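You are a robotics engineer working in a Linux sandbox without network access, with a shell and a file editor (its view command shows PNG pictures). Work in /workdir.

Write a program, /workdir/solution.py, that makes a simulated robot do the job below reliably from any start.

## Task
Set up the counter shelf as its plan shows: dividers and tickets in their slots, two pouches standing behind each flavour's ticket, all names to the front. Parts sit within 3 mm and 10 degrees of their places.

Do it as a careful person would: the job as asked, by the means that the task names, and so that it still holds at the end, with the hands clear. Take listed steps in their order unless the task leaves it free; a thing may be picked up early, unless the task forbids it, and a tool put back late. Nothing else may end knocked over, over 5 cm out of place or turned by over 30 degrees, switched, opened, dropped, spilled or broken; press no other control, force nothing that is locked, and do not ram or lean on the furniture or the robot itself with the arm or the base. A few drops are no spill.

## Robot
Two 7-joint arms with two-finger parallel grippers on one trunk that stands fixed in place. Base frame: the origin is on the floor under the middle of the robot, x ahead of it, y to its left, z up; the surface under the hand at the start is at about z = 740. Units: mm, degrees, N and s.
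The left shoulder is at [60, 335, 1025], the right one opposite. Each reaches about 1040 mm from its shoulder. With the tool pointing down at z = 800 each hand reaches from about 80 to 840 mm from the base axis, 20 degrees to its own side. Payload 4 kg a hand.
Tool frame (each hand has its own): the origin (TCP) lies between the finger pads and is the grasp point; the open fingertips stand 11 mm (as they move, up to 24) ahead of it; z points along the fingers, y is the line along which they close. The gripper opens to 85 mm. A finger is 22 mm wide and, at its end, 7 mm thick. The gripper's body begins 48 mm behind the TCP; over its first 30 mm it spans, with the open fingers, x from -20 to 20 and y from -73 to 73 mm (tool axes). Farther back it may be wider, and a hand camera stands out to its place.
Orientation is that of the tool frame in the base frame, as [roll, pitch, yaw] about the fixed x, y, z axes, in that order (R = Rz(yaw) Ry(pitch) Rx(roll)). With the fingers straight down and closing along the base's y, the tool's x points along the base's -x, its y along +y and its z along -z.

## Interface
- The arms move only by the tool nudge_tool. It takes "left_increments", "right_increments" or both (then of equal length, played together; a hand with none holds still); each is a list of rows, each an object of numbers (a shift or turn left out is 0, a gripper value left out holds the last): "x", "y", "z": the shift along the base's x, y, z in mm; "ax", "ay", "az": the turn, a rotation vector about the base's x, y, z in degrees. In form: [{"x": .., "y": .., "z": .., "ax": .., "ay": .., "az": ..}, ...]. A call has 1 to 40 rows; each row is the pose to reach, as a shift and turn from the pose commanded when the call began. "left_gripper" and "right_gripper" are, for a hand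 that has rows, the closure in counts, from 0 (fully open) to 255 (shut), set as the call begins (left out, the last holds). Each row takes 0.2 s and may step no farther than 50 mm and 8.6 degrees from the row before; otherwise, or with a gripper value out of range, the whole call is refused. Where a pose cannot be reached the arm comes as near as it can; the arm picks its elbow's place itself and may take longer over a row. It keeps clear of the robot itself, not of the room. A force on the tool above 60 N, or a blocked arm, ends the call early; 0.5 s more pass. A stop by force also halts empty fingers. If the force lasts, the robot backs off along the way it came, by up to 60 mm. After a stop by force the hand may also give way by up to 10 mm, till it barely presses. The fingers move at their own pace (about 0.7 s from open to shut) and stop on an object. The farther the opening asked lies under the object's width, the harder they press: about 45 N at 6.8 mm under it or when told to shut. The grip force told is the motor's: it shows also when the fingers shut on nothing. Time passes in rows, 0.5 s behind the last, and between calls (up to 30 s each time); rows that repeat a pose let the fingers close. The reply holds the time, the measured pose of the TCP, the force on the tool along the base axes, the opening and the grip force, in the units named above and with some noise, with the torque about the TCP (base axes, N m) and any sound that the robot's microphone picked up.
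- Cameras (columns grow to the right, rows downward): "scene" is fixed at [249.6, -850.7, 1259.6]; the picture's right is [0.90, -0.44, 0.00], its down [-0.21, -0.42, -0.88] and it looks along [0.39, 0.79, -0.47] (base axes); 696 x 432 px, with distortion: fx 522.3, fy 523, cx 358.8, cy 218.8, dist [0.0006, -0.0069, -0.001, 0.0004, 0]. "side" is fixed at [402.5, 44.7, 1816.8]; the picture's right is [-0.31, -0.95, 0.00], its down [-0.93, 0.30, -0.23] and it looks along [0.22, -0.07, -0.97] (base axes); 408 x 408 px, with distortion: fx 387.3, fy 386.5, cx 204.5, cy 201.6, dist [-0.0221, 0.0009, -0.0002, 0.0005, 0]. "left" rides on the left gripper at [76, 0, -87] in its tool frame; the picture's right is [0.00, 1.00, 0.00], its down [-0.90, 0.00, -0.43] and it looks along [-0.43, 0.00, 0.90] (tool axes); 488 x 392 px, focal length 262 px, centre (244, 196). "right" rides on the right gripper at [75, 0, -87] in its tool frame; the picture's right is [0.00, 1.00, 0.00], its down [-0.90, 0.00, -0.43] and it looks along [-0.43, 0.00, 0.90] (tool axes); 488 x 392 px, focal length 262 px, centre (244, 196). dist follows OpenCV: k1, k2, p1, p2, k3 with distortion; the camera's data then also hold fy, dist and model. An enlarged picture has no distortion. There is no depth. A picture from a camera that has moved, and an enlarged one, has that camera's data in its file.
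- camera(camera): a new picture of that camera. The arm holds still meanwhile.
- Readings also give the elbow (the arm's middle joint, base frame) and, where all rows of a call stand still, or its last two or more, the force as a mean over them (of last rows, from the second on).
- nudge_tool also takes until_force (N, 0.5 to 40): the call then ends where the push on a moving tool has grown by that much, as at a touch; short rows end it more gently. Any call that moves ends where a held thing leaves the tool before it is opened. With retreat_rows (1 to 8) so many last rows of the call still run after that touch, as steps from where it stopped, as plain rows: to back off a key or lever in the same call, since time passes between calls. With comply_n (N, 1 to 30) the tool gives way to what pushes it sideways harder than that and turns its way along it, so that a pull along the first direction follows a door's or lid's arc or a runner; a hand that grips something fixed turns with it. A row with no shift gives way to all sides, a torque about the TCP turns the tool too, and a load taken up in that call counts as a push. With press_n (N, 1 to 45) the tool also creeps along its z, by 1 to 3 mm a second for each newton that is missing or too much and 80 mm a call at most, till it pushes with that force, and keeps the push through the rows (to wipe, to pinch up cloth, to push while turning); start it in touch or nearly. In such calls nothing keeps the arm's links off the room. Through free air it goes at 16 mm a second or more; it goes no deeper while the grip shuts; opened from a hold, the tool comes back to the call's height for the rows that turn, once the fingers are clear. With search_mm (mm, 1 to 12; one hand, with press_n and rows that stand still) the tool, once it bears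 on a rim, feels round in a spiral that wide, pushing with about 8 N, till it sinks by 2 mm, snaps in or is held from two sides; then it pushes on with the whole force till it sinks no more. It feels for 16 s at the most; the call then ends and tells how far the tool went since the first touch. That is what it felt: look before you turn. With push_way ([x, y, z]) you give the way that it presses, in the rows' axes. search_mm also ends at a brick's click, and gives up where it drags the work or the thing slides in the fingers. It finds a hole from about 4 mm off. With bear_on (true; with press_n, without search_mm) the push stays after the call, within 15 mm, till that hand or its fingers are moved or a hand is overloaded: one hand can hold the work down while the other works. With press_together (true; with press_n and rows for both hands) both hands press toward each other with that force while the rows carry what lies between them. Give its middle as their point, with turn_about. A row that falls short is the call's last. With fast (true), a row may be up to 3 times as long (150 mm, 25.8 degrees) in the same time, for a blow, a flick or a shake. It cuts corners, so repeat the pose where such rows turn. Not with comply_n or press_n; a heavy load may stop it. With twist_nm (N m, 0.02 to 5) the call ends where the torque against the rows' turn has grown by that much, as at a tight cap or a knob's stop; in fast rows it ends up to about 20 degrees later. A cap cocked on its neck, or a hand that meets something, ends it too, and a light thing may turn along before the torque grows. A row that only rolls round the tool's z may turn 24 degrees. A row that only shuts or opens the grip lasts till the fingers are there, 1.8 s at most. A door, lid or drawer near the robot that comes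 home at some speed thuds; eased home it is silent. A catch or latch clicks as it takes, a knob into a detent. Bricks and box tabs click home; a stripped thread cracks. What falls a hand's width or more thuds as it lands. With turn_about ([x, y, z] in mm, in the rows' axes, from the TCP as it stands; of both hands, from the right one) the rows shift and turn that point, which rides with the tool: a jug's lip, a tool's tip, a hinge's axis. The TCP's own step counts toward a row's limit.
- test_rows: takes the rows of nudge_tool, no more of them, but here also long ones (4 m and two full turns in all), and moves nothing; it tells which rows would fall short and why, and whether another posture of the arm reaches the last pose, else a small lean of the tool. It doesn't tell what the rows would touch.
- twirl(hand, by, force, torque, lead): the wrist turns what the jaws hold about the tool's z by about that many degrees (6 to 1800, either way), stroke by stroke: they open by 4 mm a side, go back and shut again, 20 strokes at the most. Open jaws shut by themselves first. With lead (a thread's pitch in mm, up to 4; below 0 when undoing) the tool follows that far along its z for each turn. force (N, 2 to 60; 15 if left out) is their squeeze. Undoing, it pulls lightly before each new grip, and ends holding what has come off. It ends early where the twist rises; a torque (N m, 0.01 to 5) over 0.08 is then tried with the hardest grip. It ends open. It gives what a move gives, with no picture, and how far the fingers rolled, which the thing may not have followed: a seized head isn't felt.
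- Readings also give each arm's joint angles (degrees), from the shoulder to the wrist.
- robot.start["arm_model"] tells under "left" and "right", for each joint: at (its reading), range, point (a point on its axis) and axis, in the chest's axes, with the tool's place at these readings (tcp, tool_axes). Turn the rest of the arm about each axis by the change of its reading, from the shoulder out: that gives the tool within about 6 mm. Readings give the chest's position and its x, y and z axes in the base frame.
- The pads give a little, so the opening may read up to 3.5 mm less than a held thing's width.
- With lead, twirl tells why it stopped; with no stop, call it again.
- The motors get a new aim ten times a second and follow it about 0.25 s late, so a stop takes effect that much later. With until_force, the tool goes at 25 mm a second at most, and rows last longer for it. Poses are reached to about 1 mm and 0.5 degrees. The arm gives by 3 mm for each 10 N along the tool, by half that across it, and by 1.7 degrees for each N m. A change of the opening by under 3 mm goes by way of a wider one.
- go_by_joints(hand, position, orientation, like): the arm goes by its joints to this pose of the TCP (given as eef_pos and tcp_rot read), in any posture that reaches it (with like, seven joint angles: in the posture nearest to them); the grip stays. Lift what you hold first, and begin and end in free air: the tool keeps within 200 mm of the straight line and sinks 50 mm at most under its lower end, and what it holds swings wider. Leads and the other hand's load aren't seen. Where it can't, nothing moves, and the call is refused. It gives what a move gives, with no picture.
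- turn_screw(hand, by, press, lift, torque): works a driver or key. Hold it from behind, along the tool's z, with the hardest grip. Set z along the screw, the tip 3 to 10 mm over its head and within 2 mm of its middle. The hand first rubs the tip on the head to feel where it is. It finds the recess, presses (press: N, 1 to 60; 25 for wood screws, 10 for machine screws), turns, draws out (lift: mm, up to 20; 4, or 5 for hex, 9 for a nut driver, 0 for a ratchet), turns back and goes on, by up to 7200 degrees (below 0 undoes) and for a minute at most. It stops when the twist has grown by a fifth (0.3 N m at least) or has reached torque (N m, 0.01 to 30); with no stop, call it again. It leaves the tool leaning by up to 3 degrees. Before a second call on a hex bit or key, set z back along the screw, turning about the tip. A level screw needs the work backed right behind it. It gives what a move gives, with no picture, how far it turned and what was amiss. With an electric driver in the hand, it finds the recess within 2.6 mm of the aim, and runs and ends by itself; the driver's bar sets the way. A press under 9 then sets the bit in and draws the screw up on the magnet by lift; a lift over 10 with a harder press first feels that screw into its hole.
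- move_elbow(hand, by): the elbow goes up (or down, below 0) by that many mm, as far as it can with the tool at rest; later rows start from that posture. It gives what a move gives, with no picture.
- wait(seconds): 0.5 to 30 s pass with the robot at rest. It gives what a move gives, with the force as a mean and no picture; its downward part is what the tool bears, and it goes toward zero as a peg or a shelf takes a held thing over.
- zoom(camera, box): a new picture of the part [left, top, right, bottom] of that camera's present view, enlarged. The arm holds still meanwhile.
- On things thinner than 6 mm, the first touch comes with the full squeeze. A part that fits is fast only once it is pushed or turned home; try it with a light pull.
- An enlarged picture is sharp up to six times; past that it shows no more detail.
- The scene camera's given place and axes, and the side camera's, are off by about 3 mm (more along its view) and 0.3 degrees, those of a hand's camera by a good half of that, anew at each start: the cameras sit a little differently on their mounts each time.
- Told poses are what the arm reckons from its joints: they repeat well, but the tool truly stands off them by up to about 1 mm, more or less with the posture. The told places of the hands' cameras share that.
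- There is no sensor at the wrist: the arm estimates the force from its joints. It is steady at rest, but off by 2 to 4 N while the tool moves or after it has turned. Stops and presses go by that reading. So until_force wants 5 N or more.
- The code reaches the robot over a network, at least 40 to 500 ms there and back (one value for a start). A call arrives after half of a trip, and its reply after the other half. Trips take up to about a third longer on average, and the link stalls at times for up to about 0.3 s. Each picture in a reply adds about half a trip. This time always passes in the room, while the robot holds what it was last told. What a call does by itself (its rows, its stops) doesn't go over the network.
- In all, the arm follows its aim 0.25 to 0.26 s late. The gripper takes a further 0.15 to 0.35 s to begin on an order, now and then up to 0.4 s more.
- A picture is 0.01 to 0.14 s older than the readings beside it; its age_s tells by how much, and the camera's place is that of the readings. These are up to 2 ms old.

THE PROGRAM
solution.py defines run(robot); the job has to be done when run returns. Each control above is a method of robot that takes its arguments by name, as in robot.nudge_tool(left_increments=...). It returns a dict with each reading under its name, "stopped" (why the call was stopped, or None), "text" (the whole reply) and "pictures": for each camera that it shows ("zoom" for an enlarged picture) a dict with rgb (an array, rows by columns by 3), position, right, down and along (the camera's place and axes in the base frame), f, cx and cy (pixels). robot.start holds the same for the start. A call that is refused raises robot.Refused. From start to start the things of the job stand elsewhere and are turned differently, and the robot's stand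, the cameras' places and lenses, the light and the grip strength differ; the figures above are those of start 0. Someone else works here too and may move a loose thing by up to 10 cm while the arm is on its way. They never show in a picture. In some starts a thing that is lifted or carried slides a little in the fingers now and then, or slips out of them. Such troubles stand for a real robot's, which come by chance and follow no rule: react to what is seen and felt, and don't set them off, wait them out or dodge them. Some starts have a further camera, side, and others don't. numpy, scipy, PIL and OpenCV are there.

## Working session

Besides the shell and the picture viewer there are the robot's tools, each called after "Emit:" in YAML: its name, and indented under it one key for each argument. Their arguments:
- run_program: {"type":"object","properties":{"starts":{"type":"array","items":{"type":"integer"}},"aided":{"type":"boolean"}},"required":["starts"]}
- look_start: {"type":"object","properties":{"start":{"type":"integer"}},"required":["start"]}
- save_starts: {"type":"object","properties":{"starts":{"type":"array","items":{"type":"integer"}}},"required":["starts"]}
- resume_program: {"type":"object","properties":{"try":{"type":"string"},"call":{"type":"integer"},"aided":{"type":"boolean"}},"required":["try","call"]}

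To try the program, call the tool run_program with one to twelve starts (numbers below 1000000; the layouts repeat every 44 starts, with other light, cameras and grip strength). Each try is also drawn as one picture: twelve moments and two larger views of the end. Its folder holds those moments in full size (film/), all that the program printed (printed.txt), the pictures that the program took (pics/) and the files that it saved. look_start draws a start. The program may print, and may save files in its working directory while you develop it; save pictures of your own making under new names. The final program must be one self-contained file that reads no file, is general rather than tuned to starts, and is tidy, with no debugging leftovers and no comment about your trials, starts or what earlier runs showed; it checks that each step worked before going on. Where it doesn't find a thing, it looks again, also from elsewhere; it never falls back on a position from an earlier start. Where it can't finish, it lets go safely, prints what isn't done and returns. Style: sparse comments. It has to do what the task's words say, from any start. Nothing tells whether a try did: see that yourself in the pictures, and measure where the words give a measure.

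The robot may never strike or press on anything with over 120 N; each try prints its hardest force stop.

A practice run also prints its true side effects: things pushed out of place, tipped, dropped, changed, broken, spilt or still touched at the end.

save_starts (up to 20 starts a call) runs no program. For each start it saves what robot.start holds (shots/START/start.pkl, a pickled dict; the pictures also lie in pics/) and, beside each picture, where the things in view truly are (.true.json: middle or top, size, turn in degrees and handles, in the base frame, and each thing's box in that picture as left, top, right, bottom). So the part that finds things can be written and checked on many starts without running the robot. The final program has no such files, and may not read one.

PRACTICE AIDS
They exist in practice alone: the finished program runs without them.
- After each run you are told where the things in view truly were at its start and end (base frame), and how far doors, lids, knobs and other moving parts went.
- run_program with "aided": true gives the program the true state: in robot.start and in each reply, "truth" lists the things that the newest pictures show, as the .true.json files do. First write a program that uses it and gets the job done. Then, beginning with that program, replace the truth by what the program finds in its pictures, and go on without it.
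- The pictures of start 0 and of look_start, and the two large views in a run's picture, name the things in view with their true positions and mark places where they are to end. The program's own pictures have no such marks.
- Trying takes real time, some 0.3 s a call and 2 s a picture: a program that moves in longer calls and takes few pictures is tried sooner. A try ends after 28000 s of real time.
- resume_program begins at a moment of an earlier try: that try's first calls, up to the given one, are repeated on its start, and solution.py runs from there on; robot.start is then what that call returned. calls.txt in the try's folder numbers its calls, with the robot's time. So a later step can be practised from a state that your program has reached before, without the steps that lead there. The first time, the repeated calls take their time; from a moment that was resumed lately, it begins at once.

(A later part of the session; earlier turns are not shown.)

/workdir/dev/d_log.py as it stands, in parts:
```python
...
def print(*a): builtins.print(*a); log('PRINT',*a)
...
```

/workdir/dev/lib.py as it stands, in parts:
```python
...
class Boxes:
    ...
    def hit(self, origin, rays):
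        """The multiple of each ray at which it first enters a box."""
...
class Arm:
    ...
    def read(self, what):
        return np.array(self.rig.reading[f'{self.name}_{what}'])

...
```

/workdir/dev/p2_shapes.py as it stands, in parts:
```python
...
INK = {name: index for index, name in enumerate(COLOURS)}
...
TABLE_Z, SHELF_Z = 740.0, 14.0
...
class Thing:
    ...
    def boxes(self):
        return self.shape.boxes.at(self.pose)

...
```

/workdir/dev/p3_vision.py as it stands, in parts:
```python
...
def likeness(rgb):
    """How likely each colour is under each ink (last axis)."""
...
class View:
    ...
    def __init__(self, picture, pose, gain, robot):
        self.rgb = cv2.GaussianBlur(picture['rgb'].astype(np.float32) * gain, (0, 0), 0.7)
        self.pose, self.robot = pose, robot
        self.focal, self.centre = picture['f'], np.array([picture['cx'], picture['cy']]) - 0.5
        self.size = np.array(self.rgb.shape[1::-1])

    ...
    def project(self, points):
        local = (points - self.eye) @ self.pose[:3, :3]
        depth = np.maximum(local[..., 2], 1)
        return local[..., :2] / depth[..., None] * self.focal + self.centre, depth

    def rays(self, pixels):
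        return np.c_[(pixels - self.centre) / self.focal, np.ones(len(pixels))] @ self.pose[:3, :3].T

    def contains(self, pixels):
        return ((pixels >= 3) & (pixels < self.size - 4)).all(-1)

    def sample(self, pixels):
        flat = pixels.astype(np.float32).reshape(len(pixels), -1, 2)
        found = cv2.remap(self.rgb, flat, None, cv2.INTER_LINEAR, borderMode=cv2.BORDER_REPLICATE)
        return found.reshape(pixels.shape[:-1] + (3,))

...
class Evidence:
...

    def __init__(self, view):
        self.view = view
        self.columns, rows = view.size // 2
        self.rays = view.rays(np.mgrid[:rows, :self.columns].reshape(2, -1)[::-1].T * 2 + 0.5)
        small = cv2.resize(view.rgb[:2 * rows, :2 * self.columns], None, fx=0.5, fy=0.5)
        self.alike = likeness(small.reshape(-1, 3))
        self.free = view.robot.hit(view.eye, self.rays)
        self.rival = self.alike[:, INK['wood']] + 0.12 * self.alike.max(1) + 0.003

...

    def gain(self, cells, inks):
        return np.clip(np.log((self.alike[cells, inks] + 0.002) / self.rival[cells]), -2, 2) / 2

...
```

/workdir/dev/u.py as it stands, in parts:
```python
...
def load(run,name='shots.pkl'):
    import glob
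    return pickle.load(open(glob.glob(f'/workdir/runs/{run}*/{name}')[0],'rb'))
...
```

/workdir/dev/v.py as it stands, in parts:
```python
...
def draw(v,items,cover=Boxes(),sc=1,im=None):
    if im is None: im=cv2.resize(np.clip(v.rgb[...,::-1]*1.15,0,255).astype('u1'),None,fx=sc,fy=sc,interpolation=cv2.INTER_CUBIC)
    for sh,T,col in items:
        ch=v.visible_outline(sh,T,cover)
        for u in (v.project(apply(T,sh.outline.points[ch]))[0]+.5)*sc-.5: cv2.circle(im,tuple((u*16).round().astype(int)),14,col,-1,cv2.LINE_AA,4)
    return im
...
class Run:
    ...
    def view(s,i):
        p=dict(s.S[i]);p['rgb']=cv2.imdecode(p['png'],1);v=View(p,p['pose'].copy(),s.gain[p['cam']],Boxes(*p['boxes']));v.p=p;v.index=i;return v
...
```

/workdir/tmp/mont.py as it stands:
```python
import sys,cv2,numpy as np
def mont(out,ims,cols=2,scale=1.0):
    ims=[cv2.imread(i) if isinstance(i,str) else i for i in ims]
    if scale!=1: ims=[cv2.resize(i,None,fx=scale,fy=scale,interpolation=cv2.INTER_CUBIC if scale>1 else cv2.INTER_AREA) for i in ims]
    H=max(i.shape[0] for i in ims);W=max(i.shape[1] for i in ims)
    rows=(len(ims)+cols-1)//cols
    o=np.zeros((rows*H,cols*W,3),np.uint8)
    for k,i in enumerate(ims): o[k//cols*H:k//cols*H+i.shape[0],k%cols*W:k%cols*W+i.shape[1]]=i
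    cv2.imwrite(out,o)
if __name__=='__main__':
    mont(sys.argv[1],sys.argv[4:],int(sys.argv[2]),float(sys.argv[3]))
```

```bash
cd /workdir/dev && cat p6_job.py d_log.py d_true.py d_only.py v.py t8.py fake.py build.py
```

```text
# ---------------------------------------------------------------- planning

STAND_OFF = shift(z=-60)
Carry = namedtuple('Carry', 'cost thing arm grasp target')


def crowding(tool, grasp, obstacles):
    """The cost of the hand's nearness to things as it comes in, shuts and lifts; inf if it would touch."""
    shut, opened = hand_boxes(grasp.width, 5), hand_boxes(grasp.opening, 5)
    sweep = (shut.at(tool) + shut.at(shift(z=40) @ tool) + opened.at(tool)
             + opened.at(tool @ shift(z=-30)) + opened.at(tool @ STAND_OFF))
    gap = sweep.gap(obstacles, 15)
    return 3 / (gap + 0.5) if gap > 0.2 else np.inf


def reach_cost(arm, tools):
    return arm.strain(np.array([tools, tools @ STAND_OFF, shift(z=60) @ tools])).max(0)


class Planner:
    def __init__(self, rig, counter):
        self.rig, self.counter = rig, counter

    def costs(self, shape, poses, obstacles):
        """The cost of holding a shape at each of some like poses (rows) by each arm and grasp."""
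        tools = np.array(poses)[:, None] @ np.array([grasp.tool for grasp in shape.grasps])
        costs = np.stack([reach_cost(arm, tools) for arm in self.rig.arms], 1)
        for k, grasp in enumerate(shape.grasps):
            if np.isfinite(costs[..., k]).any():
                costs[..., k] += grasp.cost / 2 + crowding(tools[0, k], grasp, obstacles)
        return costs.reshape(len(poses), -1)

    def rests(self, thing):
        """For each stance of a thing, poses on the free part of the table."""
        boxes, shape = self.counter.boxes(thing), thing.shape
        spots = [self.counter.frame.pose @ shift(x, y)
                 for x in (-260, -170, -80, 80, 170, 260) for y in (-290, -350)]
        room = Boxes.spanning((-55, 55, -55, 55, 0, 110))
        spots = [spot for spot in spots if room.at(spot).gap(boxes) > 0]
        return [[shape.resting(spot @ turn('z', yaw) @ stance @ shift(*-shape.middle))
                 for spot in spots for yaw in range(0, 360, 20)] for stance in shape.stances]

    def carry(self, thing, goal):
        """The first carry on the easiest way to the goal, or to a rest if there is no goal."""
        shape, obstacles = thing.shape, self.counter.obstacles(thing)
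        ends = [] if goal is None else [goal @ twin for twin in shape.twins if twin[2, 2] > 0]
        rests = self.rests(thing)
        targets = ends + sum(rests, [])
        costs = np.vstack([self.costs(shape, [end], obstacles) for end in ends]
                          + [self.costs(shape, poses, TABLE) + 1.5 for poses in rests])
        to_go = np.where(np.arange(len(targets)) < (len(ends) or len(targets)), 0, np.inf)
        for _ in range(2):
            to_go = np.minimum(to_go, (costs + (costs + to_go[:, None]).min(0)).min(1))
        totals = self.costs(shape, [thing.pose], obstacles) + costs + to_go[:, None]
        options = list(itertools.product(self.rig.arms, shape.grasps))
        while np.isfinite(totals.min()):
            row, column = np.unravel_index(totals.argmin(), totals.shape)
            arm, grasp = options[column]
            tool = targets[row] @ grasp.tool
            others = self.counter.boxes(thing) + arm.other.boxes().grown(50)
            if row < len(ends) or crowding(tool, grasp, others) < 0.25:
                return Carry(totals[row, column], thing, arm, grasp, targets[row])
            totals[row, column] = np.inf
        return None

    def route(self, arm, target):
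        """Poses that lead up, across and down to the target, clear of everything."""
        obstacles = self.counter.obstacles(arm.load)
        body = hand_boxes(arm.width)
        if arm.load:
            body += arm.load.shape.boxes.at(arm.hold)

        def gap(*poses):
            return min(body.at(pose).gap(obstacles) for pose in [poses[0]] + arm.glide(poses, 20, 5))

        least_up, least_down = (min(gap(pose) - 1, 3) for pose in (arm.aim, target))
        detour = [shift(430, 250 * arm.side, 1000) @ FORWARD]
        for between, height in itertools.product(([], detour), (0, 860, 900, 940, 980, 1030)):
            up, over = arm.raised(arm.aim, height), arm.raised(target, height)
            poses = [up, *between, over, target]
            if (gap(up, *between, over) > 18 and gap(arm.aim, up) > least_up
                    and gap(over, target) > least_down and arm.can_follow(poses)):
                return poses
        raise Setback(f'no way for the {arm.name} hand')


# ---------------------------------------------------------------- the job

class Job:
    def __init__(self, robot):
        self.rig = Rig(robot)
        self.counter = Counter(self.rig)
        self.planner = Planner(self.rig, self.counter)

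    def travel(self, arm, target):
        arm.go(*self.planner.route(arm, target), mm=28 if arm.load else 40)

    def lookout(self, arm, target=(0, -50, 30)):
        eye, target = apply(self.counter.frame.pose, [(-400 * arm.side, -270, 450), target])
        return arm.camera.facing(eye, target)

    def pick(self, arm, thing, grasp):
        arm.set_opening(grasp.opening)
        self.travel(arm, thing.pose @ grasp.tool @ STAND_OFF)
        self.counter.look_at(thing, arm)
        tool = thing.pose @ grasp.tool
        arm.go(tool @ shift(z=-35), mm=15)
        arm.go(tool, mm=6, until_force=12)
        arm.set_opening(grasp.width - thing.shape.squeeze)
        if abs(arm.width - grasp.width) > 2 + grasp.width / 12:
            raise Setback(f'no hold on the {thing.name}')
        arm.load, arm.hold = thing, inv(grasp.tool)
        arm.go(shift(z=25) @ tool, mm=6, until_force=15)

    def put(self, arm, grasp, target):
        thing = arm.load
        self.travel(arm, shift(z=65) @ target @ inv(arm.hold))
        self.counter.look_at_load(arm)
        arm.go(shift(z=65) @ target @ inv(arm.hold), shift(z=20) @ target @ inv(arm.hold), mm=6, until_force=10)
        self.counter.look_at_load(arm)
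        arm.follow([shift(z=19) @ target @ inv(arm.hold), shift(z=-1) @ target @ inv(arm.hold)], mm=3,
                   until_force=thing.shape.seating_force)
        thing.pose = arm.pose @ arm.hold
        arm.set_opening(grasp.opening)
        arm.load = None
        arm.go(arm.aim @ STAND_OFF, mm=12)
        self.counter.look_at(thing, arm)

    def run(self):
        counter = self.counter
        for arm in self.rig.arms:
            arm.camera.calibrate()
            arm.unwind(arm.camera.facing(np.array([400, 380 * arm.side, 1200]), np.array([620, 0, TABLE_Z])))
        counter.take_stock([arm.camera.look() for arm in self.rig.arms])
        for x in (-325, 325, 0):
            for arm in self.rig.arms:
                self.travel(arm, self.lookout(arm, (x, -50, 30)))
            region = apply(counter.frame.pose, CUBE * (170, 150, 40) + (x, -70, 40))
            counter.take_stock([arm.camera.look(region) for arm in self.rig.arms])
        for _ in range(24):
            places = counter.places()
            def fills(t, p):
                return t.shape is p.shape and any(near(t.pose @ w, p.pose, 4, 8) for w in t.shape.twins)
            todo = [p for p in places if not any(fills(t, p) for t in counter.loose)]
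            if not todo:
                break
            spare = [t for t in counter.loose if t.shape is todo[0].shape and not any(fills(t, p) for p in places)]
            carry = min(filter(None, (self.planner.carry(t, todo[0].pose) for t in spare)), key=lambda c: c.cost)
            arm = carry.arm
            try:
                self.pick(arm, carry.thing, carry.grasp)
                self.put(arm, carry.grasp, carry.target)
            except Setback as setback:
                print(setback)
                arm.set_opening(carry.grasp.opening)
                arm.load = None
                arm.go(arm.aim @ STAND_OFF)
            self.travel(arm, self.lookout(arm))
            counter.take_stock([arm.camera.look(region) for arm in self.rig.arms])


def run(robot):
    Job(robot).run()


# ---- development only
import pickle, time, traceback, builtins
_log=open('log.txt','w'); _shots=[]; _S={'truth':{}, 'tag':'', 'job':None}
np.set_printoptions(precision=1,suppress=True,linewidth=200)
def log(*a): builtins.print(*a,file=_log,flush=True)
def print(*a): builtins.print(*a); log('PRINT',*a)
def _call(self,control,_o=Rig.call,**kw):
    try: _o(self,control,**kw)
    except Setback as e: log('REFUSED',control,e); raise
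    r=self.reading; h=kw.get('hand') or ('left' if 'left_increments' in kw else 'right')
    extra=[l for l in r['text'].split('\n') if not l.startswith(('left_','right_','chest','clock'))and 'joints allow' not in l and l!=r['stopped']]
    log('   ',r['clock'],h[0],control[0],{k:v for k,v in kw.items() if k in('until_force','press_n',h+'_gripper')} or '',r[h+'_eef_pos'],'q',np.round(r[h+'_joint angles']).astype(int),'F',r[h+'_force'],'w',r[h+'_gripper_width'],r[h+'_gripper_force'],*extra)
Rig.call=_call
class _Robot:
    def __init__(s,r): s.r=r
    def __getattr__(s,n):
        f=getattr(s.r,n)
        if n=='test_rows':
            def g(**k):
                r=f(**k)
                if 'every row is in reach' not in r['text']: log('    TEST',r['text'][:300].replace('\n',' | '))
                return r
            return g
        if n not in('camera','zoom'): return f
        def g(**k):
            r=f(**k); _S['last']=r; return r
        return g
def _look(self,points=None,_o=Camera.look):
    v=_o(self,points); r=_S['last']; p=dict(list(r['pictures'].values())[0]); arms=self.arm.rig.arms
    p['png']=cv2.imencode('.png',p.pop('rgb'))[1]
    c=_S['job'].counter
    p.update(cam=self.arm.name,tag=_S['tag'],truth=r.get('truth'),pose=v.pose.copy(),gain=self.gain,boxes=(v.robot.poses,v.robot.halves),
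        T={a.name:a.pose for a in arms},w={a.name:a.width for a in arms},hold={a.name:(c.loose.index(a.load),a.hold) for a in arms if a.load},
        known=[(t.name,t.pose) for t in c.fixtures+c.loose],clock=self.arm.rig.reading['clock'])
    v.truth=p['truth']; v.index=len(_shots); _shots.append(p); return v
Camera.look=_look
def tname(t): return t['name'].replace('small ','').replace('row ','').replace('counter shelf ','')
def tpose(t):
    c=shift(*t['centre'])@turn('z',t['yaw']+(90 if 'divider' in t['name'] else 0))
    if t['tilt']>45: c=c@turn('x',t['tilt']*np.sign(t['yaw']))
    c=c@shift(z=-t['size'][2]/2)
    if 'frame' in t['name']: c[2,3]=740
    return c
def _pick(self,arm,thing,grasp,_o=Job.pick):
    log('PICK',thing.name,arm.name,thing.middle(),'width %.1f'%grasp.width,'approach',(grasp.tool[:3,2]*100).round()); return _o(self,arm,thing,grasp)
Job.pick=_pick
def _carry(self,thing,goal,*a,_o=Planner.carry):
    t=time.time(); c=_o(self,thing,goal,*a)
    log('PLAN',thing.name,thing.middle(),c and ('%.1f'%c.cost,c.arm.name,c.target[:3,3].round().tolist(),c.target[:3,2].round(1).tolist()),'%.1fs'%(time.time()-t)); return c
Planner.carry=_carry
def run(robot):
    t=time.time()
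    try:
        _S['job']=job=Job(_Robot(robot)); job.run()
    except Exception: print(traceback.format_exc())
    pickle.dump((robot.start,_shots),open('shots.pkl','wb')); print('real',round(time.time()-t),'cpu',round(time.process_time()),'pics',len(_shots))
def _update(c,truth,only=None):
    used=set()
    pairs=sorted(((0 if th.pose is None else norm(th.middle()-t['centre']),i,j) for i,th in enumerate(c.fixtures+c.loose) for j,t in enumerate(truth) if tname(t)==th.name and (only is None or th is only)))
    for d,i,j in pairs:
        if ('a',i) in used or j in used: continue
        used|={('a',i),j}; th=(c.fixtures+c.loose)[i]; t=truth[j]
        if d>2.5 or only: log('  TRUTH',th.name,t['centre'],t['yaw'],t['tilt'],'off',t['centre']-th.middle())
        th.pose=tpose(t)
def _stock(self,views):
    if self.frame.pose is None:
        _update(self,self.rig.robot.start['truth'])
        d=sorted([t for t in self.loose if t.name=='divider'],key=lambda t:t.pose[1,3])[1]; self.rack.pose=d.pose@turn('z',-90)@shift(z=-8)
        for k,s in((2,1),(3,-1)):
            m=np.mean([t.middle() for t in self.loose if 'pouch' in t.name and s*(t.pose[1,3]-self.frame.pose[1,3])>0],0)
            self.fixtures[k].pose=shift(m[0],m[1],740)@turn('z',-90)
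    for v in views: _update(self,v.truth)
def _look_at(self,thing,arm):
    _S['tag']=('at',self.loose.index(thing),arm.name); v=arm.camera.look(thing.surroundings(25)); _S['tag']=''
    _update(self,v.truth,thing)
def _look_load(self,arm):
    thing=arm.load; thing.pose=P=arm.pose@arm.hold
    _S['tag']=('load',self.loose.index(thing),arm.name); v=arm.camera.look(thing.surroundings(25)); v=arm.other.camera.look(thing.surroundings(50)); _S['tag']=''
    _update(self,v.truth,thing); thing.pose=P
Counter.take_stock=_stock; Counter.look_at=_look_at; Counter.look_at_load=_look_load
Counter.places=lambda self,_o=Counter.places:[p for p in _o(self) if 'pouch' in p.name]
import subprocess,sys,json,glob,time
subprocess.run([sys.executable,'/workdir/dev/build.py','lib.py','p1_geom.py','p2_shapes.py','p3_vision.py','p4_arm.py','p5_counter.py','p6_job.py'],check=True)
from u import *
from lib import *
np.set_printoptions(precision=2,suppress=True,linewidth=170)
def camT(p):
    T=shift(*p['position']);T[:3,:3]=Rotation.from_matrix(np.c_[p['right'],p['down'],p['along']]).as_matrix();return T
def tpose(t):
    c=shift(*t['centre'])@turn('z',t['yaw']+(90 if 'divider' in t['name'] else 0))
    if t['tilt']>45: c=c@turn('x',t['tilt']*np.sign(t['yaw']))
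    c=c@shift(z=-t['size'][2]/2)
    if 'frame' in t['name']: c[2,3]=740
    return c
def draw(v,items,cover=Boxes(),sc=1,im=None):
    if im is None: im=cv2.resize(np.clip(v.rgb[...,::-1]*1.15,0,255).astype('u1'),None,fx=sc,fy=sc,interpolation=cv2.INTER_CUBIC)
    for sh,T,col in items:
        ch=v.visible_outline(sh,T,cover)
        for u in (v.project(apply(T,sh.outline.points[ch]))[0]+.5)*sc-.5: cv2.circle(im,tuple((u*16).round().astype(int)),14,col,-1,cv2.LINE_AA,4)
    return im
def gain_of(p): return WOOD/np.median(p['rgb'][:90].reshape(-1,3),0).astype('f')
def tname(t): return t['name'].replace('small ','').replace('row ','').replace('counter shelf ','')
class Run:
    def __init__(s,name):
        s.name=name;s.start,s.S=load(name); s.gain={}
        for i,p in enumerate(s.S):
            if p['f']<263 and p['cam'] not in s.gain: s.gain[p['cam']]=balance(cv2.imdecode(p['png'],1).astype('f'))
        s.things=s.start.get('truth') or []
        s.frame=tpose(s.things[0]) if s.things else None
    def view(s,i):
        p=dict(s.S[i]);p['rgb']=cv2.imdecode(p['png'],1);v=View(p,p['pose'].copy(),s.gain[p['cam']],Boxes(*p['boxes']));v.p=p;v.index=i;return v
    def truth(s,i): return [Thing(tname(t),C.shapes.get(tname(t),C.frame.shape),tpose(t)) for t in s.S[i]['truth']]
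C=Counter(None)
def rect(v,T,ra,rb,s,gain=1.3,grid=10):
    """picture resampled on the x-z plane of T (z up)"""
    A,B=np.meshgrid(np.arange(ra[0],ra[1],1/s),np.arange(rb[1],rb[0],-1/s))
    im=np.clip(v.sample(v.project(apply(T,np.stack([A,0*A,B],-1)))[0])[...,::-1]*gain,0,255).astype('u1').copy()
    xs=range(-(-ra[0]//grid)*grid,ra[1],grid);zs=range(-(-rb[0]//grid)*grid,rb[1],grid)
    for x in xs:
        cv2.putText(im,str(x),(int((x-ra[0])*s)-8,12),0,.38,(0,255,255))
        for z in zs: cv2.drawMarker(im,(int((x-ra[0])*s),int((rb[1]-z)*s)),(0,0,255),0,5)
    for z in zs: cv2.putText(im,str(z),(0,int((rb[1]-z)*s)+4),0,.38,(0,255,255))
    return im
from v import *
def err(t,pose,th):
    c=[x for x in th if x.name==t.name]
    return min(t.shape.distance(pose,x.pose) for x in c) if c else -1
for n in sys.argv[1:]:
    R=Run(n);c=Counter(None);th=R.truth(2)+R.truth(3)+R.truth(4)+R.truth(7)+[Thing('rack',None,R.S[20]['known'][1][1])]
    t0=time.time();E=[Evidence(R.view(i)) for i in range(2,10)];print(n,time.time()-t0)
    c.frame.shape.twins=[np.eye(4)];c.rack.shape.twins=[np.eye(4),turn('z',180)]
    for t in c.fixtures+c.loose[:6:-1]+c.loose[:7]:
        t0=time.time();S=c.find(t,E if t.shape.hollow else E[2:]);b=max(S,key=lambda s:s.edges*s.colour*s.area);t.pose=b.pose
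        for e in E:
            e.add(t.boxes(),t.shape.colour if t.shape.hollow else None)
            if t is c.frame: e.add(c.card())
        print('%-18s %.1fs err %4.1f'%(t.name,time.time()-t0,err(t,b.pose,th)),' | '.join('%3.0f %.2f %.2f %.2f'%(err(t,s.pose,th),*s[1:]) for s in S))
# kinematics-free stand-in to check planning offline
import sys,pickle,json,glob,os,runpy,numpy as np
from scipy.spatial.transform import Rotation as R
os.chdir('/workdir/tmp')
m=runpy.run_path('/workdir/solution.py'); globals().update({k:v for k,v in m.items() if k!='print'})
for s in map(int,sys.argv[1:]):
    d=pickle.load(open(f'../shots/{s}/start.pkl','rb')); d['truth']=json.load(open(f'../shots/{s}/pics/000_scene.true.json'))['things']
    class Rb: start=d
    j=Job(Rb()); c=j.counter; c.take_stock([]); print('start',s,c.frame.pose[:3,3])
    if any(t.pose is None for t in c.loose): continue
    for a in j.rig.arms:
        for x in(-325,325,0):
            T=j.lookout(a,(x,-50,30)); print('  look',a.name,x,T[:3,3],swing_and_twist(T),a.strain(T).round(1),apply(T,(0,0,-310)))
        d[a.name+'_eef_pos']=T[:3,3]; d[a.name+'_tcp_rot']=R.from_matrix(T[:3,:3]).as_euler('xyz',degrees=True); d[a.name+'_elbow']=a.shoulder+[0,0,420]
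    done=[]
    for p in c.places():
        for k in range(4):
            t0=time.time();cs=[x for x in (j.planner.carry(t,p.pose) for t in c.loose if t.shape is p.shape and t not in done) if x]
            if not cs: print('  NONE',p.name);break
            x=min(cs,key=lambda x:x.cost); print('  ',p.name,round(x.cost,1),x.arm.name,round(x.grasp.width),(x.grasp.tool[:3,2]*100).round(),x.target[:3,3],x.target[:3,2],round(time.time()-t0,1)); x.thing.pose=x.target
            if norm(x.target[:3,3]-p.pose[:3,3])<1: done.append(x.thing);break
import sys,os
os.chdir('/workdir/dev')
s=''.join(open(f).read() for f in sys.argv[2:]).replace('#COLOURS\n',open('colours.txt').read())
open(sys.argv[1],'w').write(s); compile(s,'x','exec')
```

```bash
cd /workdir/dev && cat u.py colours.txt; ls ../runs ../start0 ../tmp | head -80; python3 -c "
import json;d=json.load(open('../shots/0/pics/000_scene.true.json'));print(json.dumps(d)[:3000])"
```

```text
import sys,pickle,cv2,numpy as np
sys.path.insert(0,'/workdir/tmp')
from mont import mont
def load(run,name='shots.pkl'):
    import glob
    return pickle.load(open(glob.glob(f'/workdir/runs/{run}*/{name}')[0],'rb'))
def bgr(p): return np.ascontiguousarray(p['rgb'][...,::-1])
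def proj(p,P):
    q=(np.asarray(P,float)-p['position'])@np.c_[p['right'],p['down'],p['along']]
    return q[...,:2]/q[...,2:]*p['f']+[p['cx'],p['cy']]
def ortho(p,o,a,b,ra,rb,s,grid=10,gain=1.0):
    A,B=np.meshgrid(np.arange(ra[0],ra[1],1/s),np.arange(rb[0],rb[1],1/s))
    uv=(proj(p,np.array(o)+A[...,None]*np.array(a)+B[...,None]*np.array(b))-.5).astype('f')
    im=cv2.remap(bgr(p),uv[...,0],uv[...,1],cv2.INTER_CUBIC); im=np.clip(im*gain,0,255).astype(np.uint8)
    if grid:
        for x in range(int(np.ceil(ra[0]/grid))*grid,int(ra[1]),grid):
            cv2.putText(im,str(x),(int((x-ra[0])*s)-8,12),0,.38,(0,255,255))
            for y in range(int(np.ceil(rb[0]/grid))*grid,int(rb[1]),grid):
                cv2.drawMarker(im,(int((x-ra[0])*s),int((y-rb[0])*s)),(0,0,255),0,5)
        for y in range(int(np.ceil(rb[0]/grid))*grid,int(rb[1]),grid): cv2.putText(im,str(y),(0,int((y-rb[0])*s)+4),0,.38,(0,255,255))
    return im
    'wood': (4.82, 0.23, 0.33, 0.22, 0.04, 0.02),
    'slate': (4.30, -0.08, -0.07, 0.35, 0.05, 0.02),
    'steel': (4.80, 0.02, 0.03, 0.28, 0.04, 0.015),
    'walnut': (4.25, 0.28, 0.26, 0.25, 0.06, 0.02),
    'white': (4.85, 0.08, 0.09, 0.40, 0.04, 0.018),
    'black': (3.80, 0.03, 0.03, 0.32, 0.09, 0.025),
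    'blue': (4.35, -0.20, -0.38, 0.35, 0.19, 0.08),
    'orange': (4.58, 0.55, 0.34, 0.30, 0.14, 0.05),
    'pink': (4.75, 0.43, -0.08, 0.28, 0.10, 0.06),
    'beige': (4.78, 0.10, 0.13, 0.32, 0.05, 0.02),
    'sky': (4.98, -0.10, 0.01, 0.30, 0.04, 0.03),
    'sage': (4.98, 0.00, 0.18, 0.28, 0.035, 0.025),
    'brown': (4.00, 0.15, 0.16, 0.26, 0.07, 0.03),
    'yellow': (4.65, 0.13, 0.76, 0.28, 0.19, 0.05),
    'gold': (4.67, 0.27, 0.78, 0.22, 0.19, 0.07),
    'green': (4.13, -0.19, 0.71, 0.22, 0.20, 0.06),
    'pad': (4.50, 0.02, 0.02, 0.30, 0.08, 0.08),
../runs:
003_start0
004_start4
005_start4
006_start4
007_start2
008_start1
008_start3
008_start7

../start0:
pics

../tmp:
a.png
b.png
cal004.pkl
col.pkl
l.py
log.txt
m.py
m_scene0.png
m_scene1.png
mont.py
{"time_s": 0.0, "things": [{"name": "counter shelf frame", "centre": [698.0, -70.0, 777.0], "size": [366.0, 128.0, 75.0], "yaw": -90.0, "tilt": 0, "foot_top_z": [740.0, 815.0], "box": [321, 160, 474, 289]}, {"name": "row divider", "centre": [546.0, -34.0, 766.0], "size": [3.0, 102.0, 36.0], "yaw": -90.0, "tilt": 0, "foot_top_z": [748.0, 784.0], "box": [281, 215, 333, 244]}, {"name": "row divider", "centre": [546.0, -70.0, 766.0], "size": [3.0, 102.0, 36.0], "yaw": -90.0, "tilt": 0, "foot_top_z": [748.0, 784.0], "box": [288, 224, 341, 253]}, {"name": "row divider", "centre": [546.0, -106.0, 766.0], "size": [3.0, 102.0, 36.0], "yaw": -90.0, "tilt": 0, "foot_top_z": [748.0, 784.0], "box": [296, 232, 349, 263]}, {"name": "aloo sev ticket", "centre": [522.0, -185.0, 766.0], "size": [60.0, 3.0, 36.0], "yaw": -90.0, "tilt": 0, "foot_top_z": [748.0, 784.0], "box": [320, 255, 336, 292]}, {"name": "small aloo sev pouch", "centre": [585.0, 323.0, 755.0], "size": [68.0, 29.0, 105.0], "yaw": -88.0, "tilt": 98, "foot_top_z": [732.0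, 777.0], "box": [247, 160, 295, 175]}, {"name": "small aloo sev pouch", "centre": [677.0, -459.0, 796.0], "size": [68.0, 29.0, 105.0], "yaw": 60.0, "tilt": 0, "foot_top_z": [744.0, 849.0], "box": [499, 283, 526, 374]}, {"name": "ratlami sev ticket", "centre": [522.0, 45.0, 766.0], "size": [60.0, 3.0, 36.0], "yaw": -90.0, "tilt": 0, "foot_top_z": [748.0, 784.0], "box": [276, 200, 288, 226]}, {"name": "small ratlami sev pouch", "centre": [584.0, -352.0, 755.0], "size": [68.0, 29.0, 105.0], "yaw": 79.0, "tilt": 98, "foot_top_z": [733.0, 776.0], "box": [373, 311, 454, 347]}, {"name": "small ratlami sev pouch", "centre": [700.0, 211.0, 797.0], "size": [68.0, 29.0, 105.0], "yaw": -102.0, "tilt": 0, "foot_top_z": [744.0, 849.0], "box": [324, 132, 337, 182]}, {"name": "gathiya ticket", "centre": [570.0, -185.0, 766.0], "size": [60.0, 3.0, 36.0], "yaw": -90.0, "tilt": 0, "foot_top_z": [748.0, 784.0], "box": [345, 249, 363, 285]}, {"name": "small gathiya pouch", "centre": [580.0, 213.0, 754.0], "size": [68.0, 29.0, 104.0], "yaw": 84.0, "tilt": 100, "foot_top_z": [731.0, 778.0], "box": [258, 175, 308, 192]}, {"name": "small gathiya pouch", "centre": [702.0, -362.0, 796.0], "size": [68.0, 29.0, 104.0], "yaw": 76.0, "tilt": 0, "foot_top_z": [744.0, 848.0], "box": [469, 245, 496, 326]}, {"name": "pudina mix ticket", "centre": [570.0, 45.0, 766.0], "size": [60.0, 3.0, 36.0], "yaw": -90.0, "tilt": 0, "foot_top_z": [748.0, 784.0], "box": [299, 196, 311, 220]}, {"name": "small pudina mix pouch", "centre": [574.0, -449.0, 755.0], "size": [68.0, 29.0, 104.0], "yaw": -93.0, "tilt": 97, "foot_top_z": [732.0, 777.0], "box": [400, 349, 491, 399]}, {"name": "small pudina mix pouch", "centre": [723.0, 332.0, 796.0], "size": [68.0, 29.0, 104.0], "yaw": -41.0, "tilt": 0, "foot_top_z": [744.0, 848.0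], "box": [306, 120, 332, 162]}]}
```

View /workdir/start0/pics/000_scene.png

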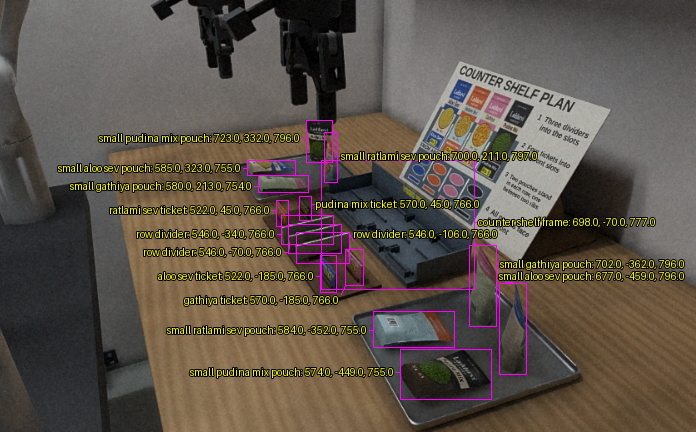

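```bash
cd /workdir/dev && cat ../tmp/mont.py; cat > t9.py <<'E'
from v import *
R=Run(sys.argv[1])
ims=[draw(R.view(int(i)),[]) for i in sys.argv[2:]]
cv2.imwrite('/workdir/tmp/a.png',mont(ims,4) if False else np.vstack([np.hstack([cv2.resize(x,(488,392)) for x in ims[k:k+4]]) for k in range(0,len(ims),4)]))
print([x.shape for x in ims])
E
python3 t9.py 007 2 3 4 5 6 7 8 9
```

```text
import sys,cv2,numpy as np
def mont(out,ims,cols=2,scale=1.0):
    ims=[cv2.imread(i) if isinstance(i,str) else i for i in ims]
    if scale!=1: ims=[cv2.resize(i,None,fx=scale,fy=scale,interpolation=cv2.INTER_CUBIC if scale>1 else cv2.INTER_AREA) for i in ims]
    H=max(i.shape[0] for i in ims);W=max(i.shape[1] for i in ims)
    rows=(len(ims)+cols-1)//cols
    o=np.zeros((rows*H,cols*W,3),np.uint8)
    for k,i in enumerate(ims): o[k//cols*H:k//cols*H+i.shape[0],k%cols*W:k%cols*W+i.shape[1]]=i
    cv2.imwrite(out,o)
if __name__=='__main__':
    mont(sys.argv[1],sys.argv[4:],int(sys.argv[2]),float(sys.argv[3]))
[(392, 488, 3), (392, 488, 3), (392, 488, 3), (392, 488, 3), (392, 488, 3), (392, 488, 3), (392, 488, 3), (392, 488, 3)]
```

View /workdir/tmp/a.png

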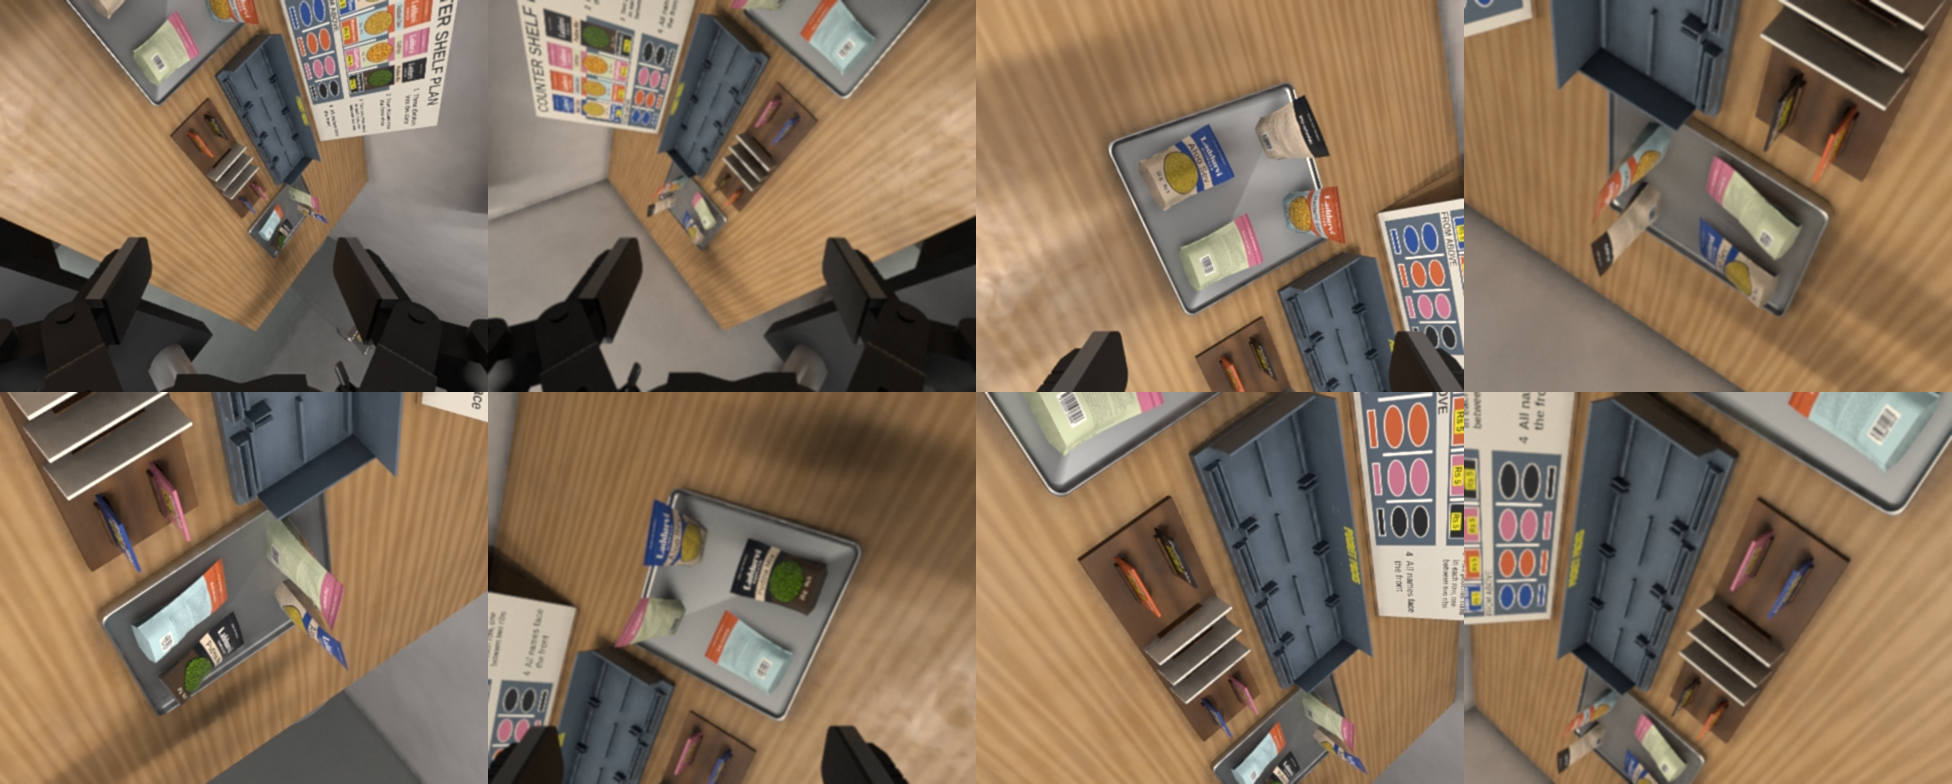

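```bash
cd /workdir/dev && python3 -c "
import json,glob
for s in range(32):
    for f in sorted(glob.glob(f'../shots/{s}/pics/000_*.true.json')):
        d=json.load(open(f))['things']
        fr=[t for t in d if 'frame' in t['name']]
        if fr and 'scene' in f: print(s,fr[0]['centre'],fr[0]['yaw'],fr[0]['size'],[ (t['centre'][:2],t['yaw']) for t in d if 'divider' in t['name']][1:2],[t['yaw'] for t in d if 'ticket' in t['name']],len(d))
"; grep -E "PICK|PRINT|TRUTH" ../runs/008_start3/log.txt | sed -n 1,40p | cut -c1-200
```

```text
0 [698.0, -70.0, 777.0] -90.0 [366.0, 128.0, 75.0] [([546.0, -70.0], -90.0)] [-90.0, -90.0, -90.0, -90.0] 16
1 [648.0, -120.0, 777.0] -90.0 [366.0, 128.0, 75.0] [([496.0, -120.0], -90.0)] [-90.0, -90.0, -90.0, -90.0] 16
2 [698.0, -20.0, 777.0] -90.0 [366.0, 128.0, 75.0] [([546.0, -20.0], -90.0)] [-90.0, -90.0, -90.0, -90.0] 16
3 [648.0, -120.0, 777.0] -90.0 [366.0, 128.0, 75.0] [([486.0, -136.0], -92.0)] [-92.0, -92.0, -92.0, -92.0] 16
4 [648.0, 30.0, 777.0] -90.0 [366.0, 128.0, 75.0] [([496.0, 30.0], -90.0)] [-90.0, -90.0, -90.0, -90.0] 16
5 [698.0, -20.0, 777.0] -90.0 [366.0, 128.0, 75.0] [([546.0, -20.0], -90.0)] [-90.0, -90.0, -90.0, -90.0] 16
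6 [648.0, 80.0, 777.0] -90.0 [366.0, 128.0, 75.0] [([490.0, 66.0], -90.0)] [-90.0, -90.0, -90.0, -90.0] 16
7 [698.0, -70.0, 777.0] -90.0 [366.0, 128.0, 75.0] [([541.0, -82.0], -93.0)] [-93.0, -93.0, -93.0, -93.0] 16
8 [748.0, -120.0, 777.0] -90.0 [366.0, 128.0, 75.0] [([596.0, -120.0], -90.0)] [-90.0, -90.0, -90.0, -90.0] 16
9 [648.0, 80.0, 777.0] -90.0 [366.0, 128.0, 75.0] [([496.0, 80.0], -90.0)] [-90.0, -90.0, -90.0, -90.0] 16
10 [748.0, -20.0, 777.0] -90.0 [366.0, 128.0, 75.0] [([596.0, -20.0], -90.0)] [-90.0, -90.0, -90.0, -90.0] 16
11 [742.0, 75.0, 777.0] -91.0 [366.0, 128.0, 75.0] [([590.0, 56.0], -91.0)] [-91.0, -91.0, -91.0, -91.0] 16
12 [693.0, -31.0, 777.0] -89.0 [366.0, 128.0, 75.0] [([546.0, -20.0], -90.0)] [-90.0, -90.0, -90.0, -90.0] 16
13 [648.0, 30.0, 777.0] -90.0 [366.0, 128.0, 75.0] [([496.0, 30.0], -90.0)] [-90.0, -90.0, -90.0, -90.0] 16
14 [648.0, -70.0, 777.0] -90.0 [366.0, 128.0, 75.0] [([496.0, -70.0], -90.0)] [-90.0, -90.0, -90.0, -90.0] 16
15 [748.0, -20.0, 777.0] -90.0 [366.0, 128.0, 75.0] [([596.0, -20.0], -90.0)] [-90.0, -90.0, -90.0, -90.0] 16
16 [748.0, -70.0, 777.0] -90.0 [366.0, 128.0, 75.0] [([596.0, -70.0], -90.0)] [-90.0, -90.0, -90.0, -90.0] 16
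17 [748.0, -20.0, 777.0] -90.0 [366.0, 128.0, 75.0] [([596.0, -20.0], -90.0)] [-90.0, -90.0, -90.0, -90.0] 16
18 [748.0, -70.0, 777.0] -90.0 [366.0, 128.0, 75.0] [([593.0, -86.0], -89.0)] [-89.0, -89.0, -89.0, -89.0] 16
19 [648.0, 80.0, 777.0] -90.0 [366.0, 128.0, 75.0] [([496.0, 80.0], -90.0)] [-90.0, -90.0, -90.0, -90.0] 16
20 [691.0, -75.0, 777.0] -90.0 [366.0, 128.0, 75.0] [([546.0, -70.0], -90.0)] [-90.0, -90.0, -90.0, -90.0] 16
21 [698.0, -20.0, 777.0] -90.0 [366.0, 128.0, 75.0] [([546.0, -20.0], -90.0)] [-90.0, -90.0, -90.0, -90.0] 16
22 [696.0, -25.0, 777.0] -90.0 [366.0, 128.0, 75.0] [([546.0, -20.0], -90.0)] [-90.0, -90.0, -90.0, -90.0] 16
23 [698.0, -20.0, 777.0] -90.0 [366.0, 128.0, 75.0] [([546.0, -20.0], -90.0)] [-90.0, -90.0, -90.0, -90.0] 16
24 [648.0, -70.0, 777.0] -90.0 [366.0, 128.0, 75.0] [([495.0, -84.0], -89.0)] [-89.0, -89.0, -89.0, -89.0] 16
25 [698.0, -20.0, 777.0] -90.0 [366.0, 128.0, 75.0] [([537.0, -32.0], -93.0)] [-93.0, -93.0, -93.0, -93.0] 16
26 [698.0, 30.0, 777.0] -90.0 [366.0, 128.0, 75.0] [([533.0, 22.0], -92.0)] [-92.0, -92.0, -92.0, -92.0] 16
27 [698.0, -20.0, 777.0] -90.0 [366.0, 128.0, 75.0] [([546.0, -20.0], -90.0)] [-90.0, -90.0, -90.0, -90.0] 16
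28 [698.0, -20.0, 777.0] -90.0 [366.0, 128.0, 75.0] [([540.0, -31.0], -92.0)] [-92.0, -92.0, -92.0, -92.0] 16
29 [698.0, 80.0, 777.0] -90.0 [366.0, 128.0, 75.0] [([546.0, 80.0], -90.0)] [-90.0, -90.0, -90.0, -90.0] 16
30 [698.0, -20.0, 777.0] -90.0 [366.0, 128.0, 75.0] [([536.0, -30.0], -91.0)] [-91.0, -91.0, -91.0, -91.0] 16
31 [698.0, -20.0, 777.0] -90.0 [366.0, 128.0, 75.0] [([546.0, -20.0], -90.0)] [-90.0, -90.0, -90.0, -90.0] 16
PICK aloo sev pouch right [ 655.  -496.   795.8] width 68.0 approach [ -0.  17. -98.]
  TRUTH aloo sev pouch [655.0, -496.0, 796.0] -87.0 0 off [0.  0.  0.2]
  TRUTH aloo sev pouch [677.0, 15.0, 871.0] -90.0 0 off [ 0.4 -0.  -0. ]
  TRUTH aloo sev pouch [678.0, 15.0, 826.0] -90.0 0 off [0.9 0.4 0.3]
  TRUTH aloo sev pouch [677.0, 16.0, 806.0] -90.0 0 off [ 0.3  0.2 -0.6]
PICK ratlami sev pouch left [648.  154.  796.8] width 68.0 approach [ -0.  26. -97.]
  TRUTH ratlami sev pouch [648.0, 154.0, 797.0] -100.0 0 off [0.  0.  0.2]
  TRUTH ratlami sev pouch [676.0, -75.0, 871.0] -90.0 0 off [-0.6 -0.2  0. ]
  TRUTH ratlami sev pouch [677.0, -75.0, 825.0] -90.0 0 off [ 0.1  0.  -1.3]
  TRUTH ratlami sev pouch [677.0, -75.0, 807.0] -90.0 0 off [ 0.   0.1 -0.5]
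PICK gathiya pouch right [ 663.  -395.   796.2] width 8.0 approach [  -0.   -0. -100.]
  TRUTH gathiya pouch [663.0, -395.0, 796.0] 77.0 0 off [ 0.   0.  -0.2]
  TRUTH gathiya pouch [675.0, -165.0, 871.0] -84.0 0 off [-1.3  0.3 -0.2]
  TRUTH gathiya pouch [675.0, -165.0, 826.0] -84.0 0 off [-1.7  0.3 -0.1]
  TRUTH gathiya pouch [675.0, -165.0, 806.0] -84.0 0 off [-1.5 -0.2 -0.2]
PICK pudina mix pouch right [638.  269.  796.2] width 8.0 approach [-50.  -0. -87.]
  TRUTH pudina mix pouch [638.0, 269.0, 796.0] -113.0 0 off [ 0.   0.  -0.2]
PRINT right hand: stopped in row 10 (right hand): the held thing left the tool; the commanded pose is now the measured one
  TRUTH pudina mix pouch [641.0, 150.0, 755.0] -175.0 97 off [   3.  -119.   -41.2]
PICK pudina mix pouch right [ 538.2 -483.   755. ] width 61.9 approach [ -0.  94. -34.]
  TRUTH pudina mix pouch [538.0, -483.0, 755.0] -92.0 97 off [-0.2  0.   0. ]
PRINT right hand: stopped in row 9 (right hand): the held thing left the tool; the commanded pose is now the measured one
  TRUTH pudina mix pouch [580.0, -453.0, 755.0] -99.0 97 off [41.8 30.   0. ]
PICK pudina mix pouch left [641.  149.8 755. ] width 61.9 approach [ -0.  98. -17.]
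  TRUTH pudina mix pouch [641.0, 150.0, 755.0] -175.0 97 off [-0.   0.2  0. ]
  TRUTH pudina mix pouch [356.0, -292.0, 816.0] -30.0 99 off [-1.5 -2.   0.2]
  TRUTH pudina mix pouch [356.0, -292.0, 771.0] -30.0 99 off [-2.1 -2.1  0.2]
  TRUTH pudina mix pouch [356.0, -293.0, 751.0] -31.0 97 off [-2.  -2.8  0.1]
PICK pudina mix pouch left [ 356.1 -292.8  751. ] width 61.9 approach [ -0.  94. -34.]
  TRUTH pudina mix pouch [356.0, -293.0, 751.0] -31.0 97 off [-0.1 -0.2  0. ]
  TRUTH pudina mix pouch [678.0, -255.0, 872.0] -93.0 0 off [ 0.8 -0.   0.5]
  TRUTH pudina mix pouch [678.0, -255.0, 827.0] -93.0 0 off [ 1.1 -0.2  0.7]
  TRUTH pudina mix pouch [677.0, -256.0, 806.0] -93.0 0 off [ 0.  -0.9  0.8]
PICK aloo sev pouch left [528.8 262.  755. ] width 61.9 approach [ -0.  94. -34.]
  TRUTH aloo sev pouch [529.0, 262.0, 755.0] -86.0 98 off [ 0.2  0.  -0. ]
  TRUTH aloo sev pouch [297.0, -381.0, 859.0] 151.0 0 off [-0.6 -1.1  1.6]
  TRUTH aloo sev pouch [297.0, -381.0, 814.0] 151.0 0 off [-1.1 -0.7  1.8]
  TRUTH aloo sev pouch [298.0, -381.0, 792.0] 151.0 0 off [-0.2 -1.1  0.7]
PICK aloo sev pouch left [ 298.  -381.   791.8] width 68.0 approach [ -0.  42. -91.]
  TRUTH aloo sev pouch [298.0, -381.0, 792.0] 151.0 0 off [0.  0.  0.2]
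```

```bash
cd /workdir/dev && python3 - <<'E'
import re
s=open('p3_vision.py').read()
old=s[s.index("    def __init__(self, view):\n        self.view = view"):s.index("    def gain(self, cells, inks):")]
new='''    def __init__(self, view, table):
        self.view = view
        self.columns, rows = view.size // 2
        self.rays = view.rays(np.mgrid[:rows, :self.columns].reshape(2, -1)[::-1].T * 2 + 0.5)
        small = cv2.resize(view.rgb[:2 * rows, :2 * self.columns], None, fx=0.5, fy=0.5)
        self.alike = likeness(small.reshape(-1, 3))
        self.free = view.robot.hit(view.eye, self.rays)
        anything, on_table = self.alike.max(1), np.isfinite(table.hit(view.eye, self.rays))
        self.rival = np.where(on_table, self.alike[:, INK['wood']], anything) + 0.12 * anything + 0.003

    def add(self, boxes, colour=None):
        """Makes boxes part of the background; without a colour they explain whatever shows there."""
        depth = boxes.hit(self.view.eye, self.rays)
        shown = np.nonzero(depth < self.free)[0]
        alike = self.alike[shown, INK[colour]] if colour else self.alike[shown].max(1)
        self.rival[shown] = np.maximum(self.rival[shown], 1.12 * alike)
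        self.free = np.minimum(self.free, depth + 6)

'''
s=s.replace(old,new); open('p3_vision.py','w').write(s)
E
cat > t10.py <<'E'
from v import *
ims=[]
for n in sys.argv[1:]:
    R=Run(n);views=[R.view(i) for i in (2,3)]
    grid=np.moveaxis(np.mgrid[0:1500:10,-1200:1200:10,TABLE_Z:TABLE_Z+1][...,0],0,-1)
    wooden=np.zeros(grid.shape[:2],np.uint8)
    for view in views:
        pixels=view.project(grid)[0]
        wooden|=view.contains(pixels)&(likeness(view.sample(pixels)).argmax(-1)==INK['wood'])
        ims.append((view.sample(pixels)*view.contains(pixels)[...,None])[...,::-1].clip(0,255).astype('u1'))
    w=cv2.morphologyEx(wooden,cv2.MORPH_OPEN,np.ones((5,5)))
    ims.append(np.dstack([wooden*255,w*255,w*255]))
    P=grid[w>0];print(n,R.frame[:3,3],np.percentile(P,(0,.5,99.5,100),axis=0)[:,:2].T-R.frame[:2,3:])
mont('/workdir/tmp/a.png',ims,3,2)
E
python3 t10.py 007 008_start1 008_start3 008_start7
```

```text
007 [698. -20. 740.] [[-468. -468.  362.  362.]
 [-690. -690.  710.  710.]]
008_start1 [ 648. -120.  740.] [[-468. -468.  362.  372.]
 [-700. -690.  690.  700.]]
008_start3 [ 648. -120.  740.] [[-468. -468.  362.  372.]
 [-700. -690.  700.  710.]]
008_start7 [698. -70. 740.] [[-468. -468.  352.  362.]
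 [-700. -690.  690.  700.]]
```

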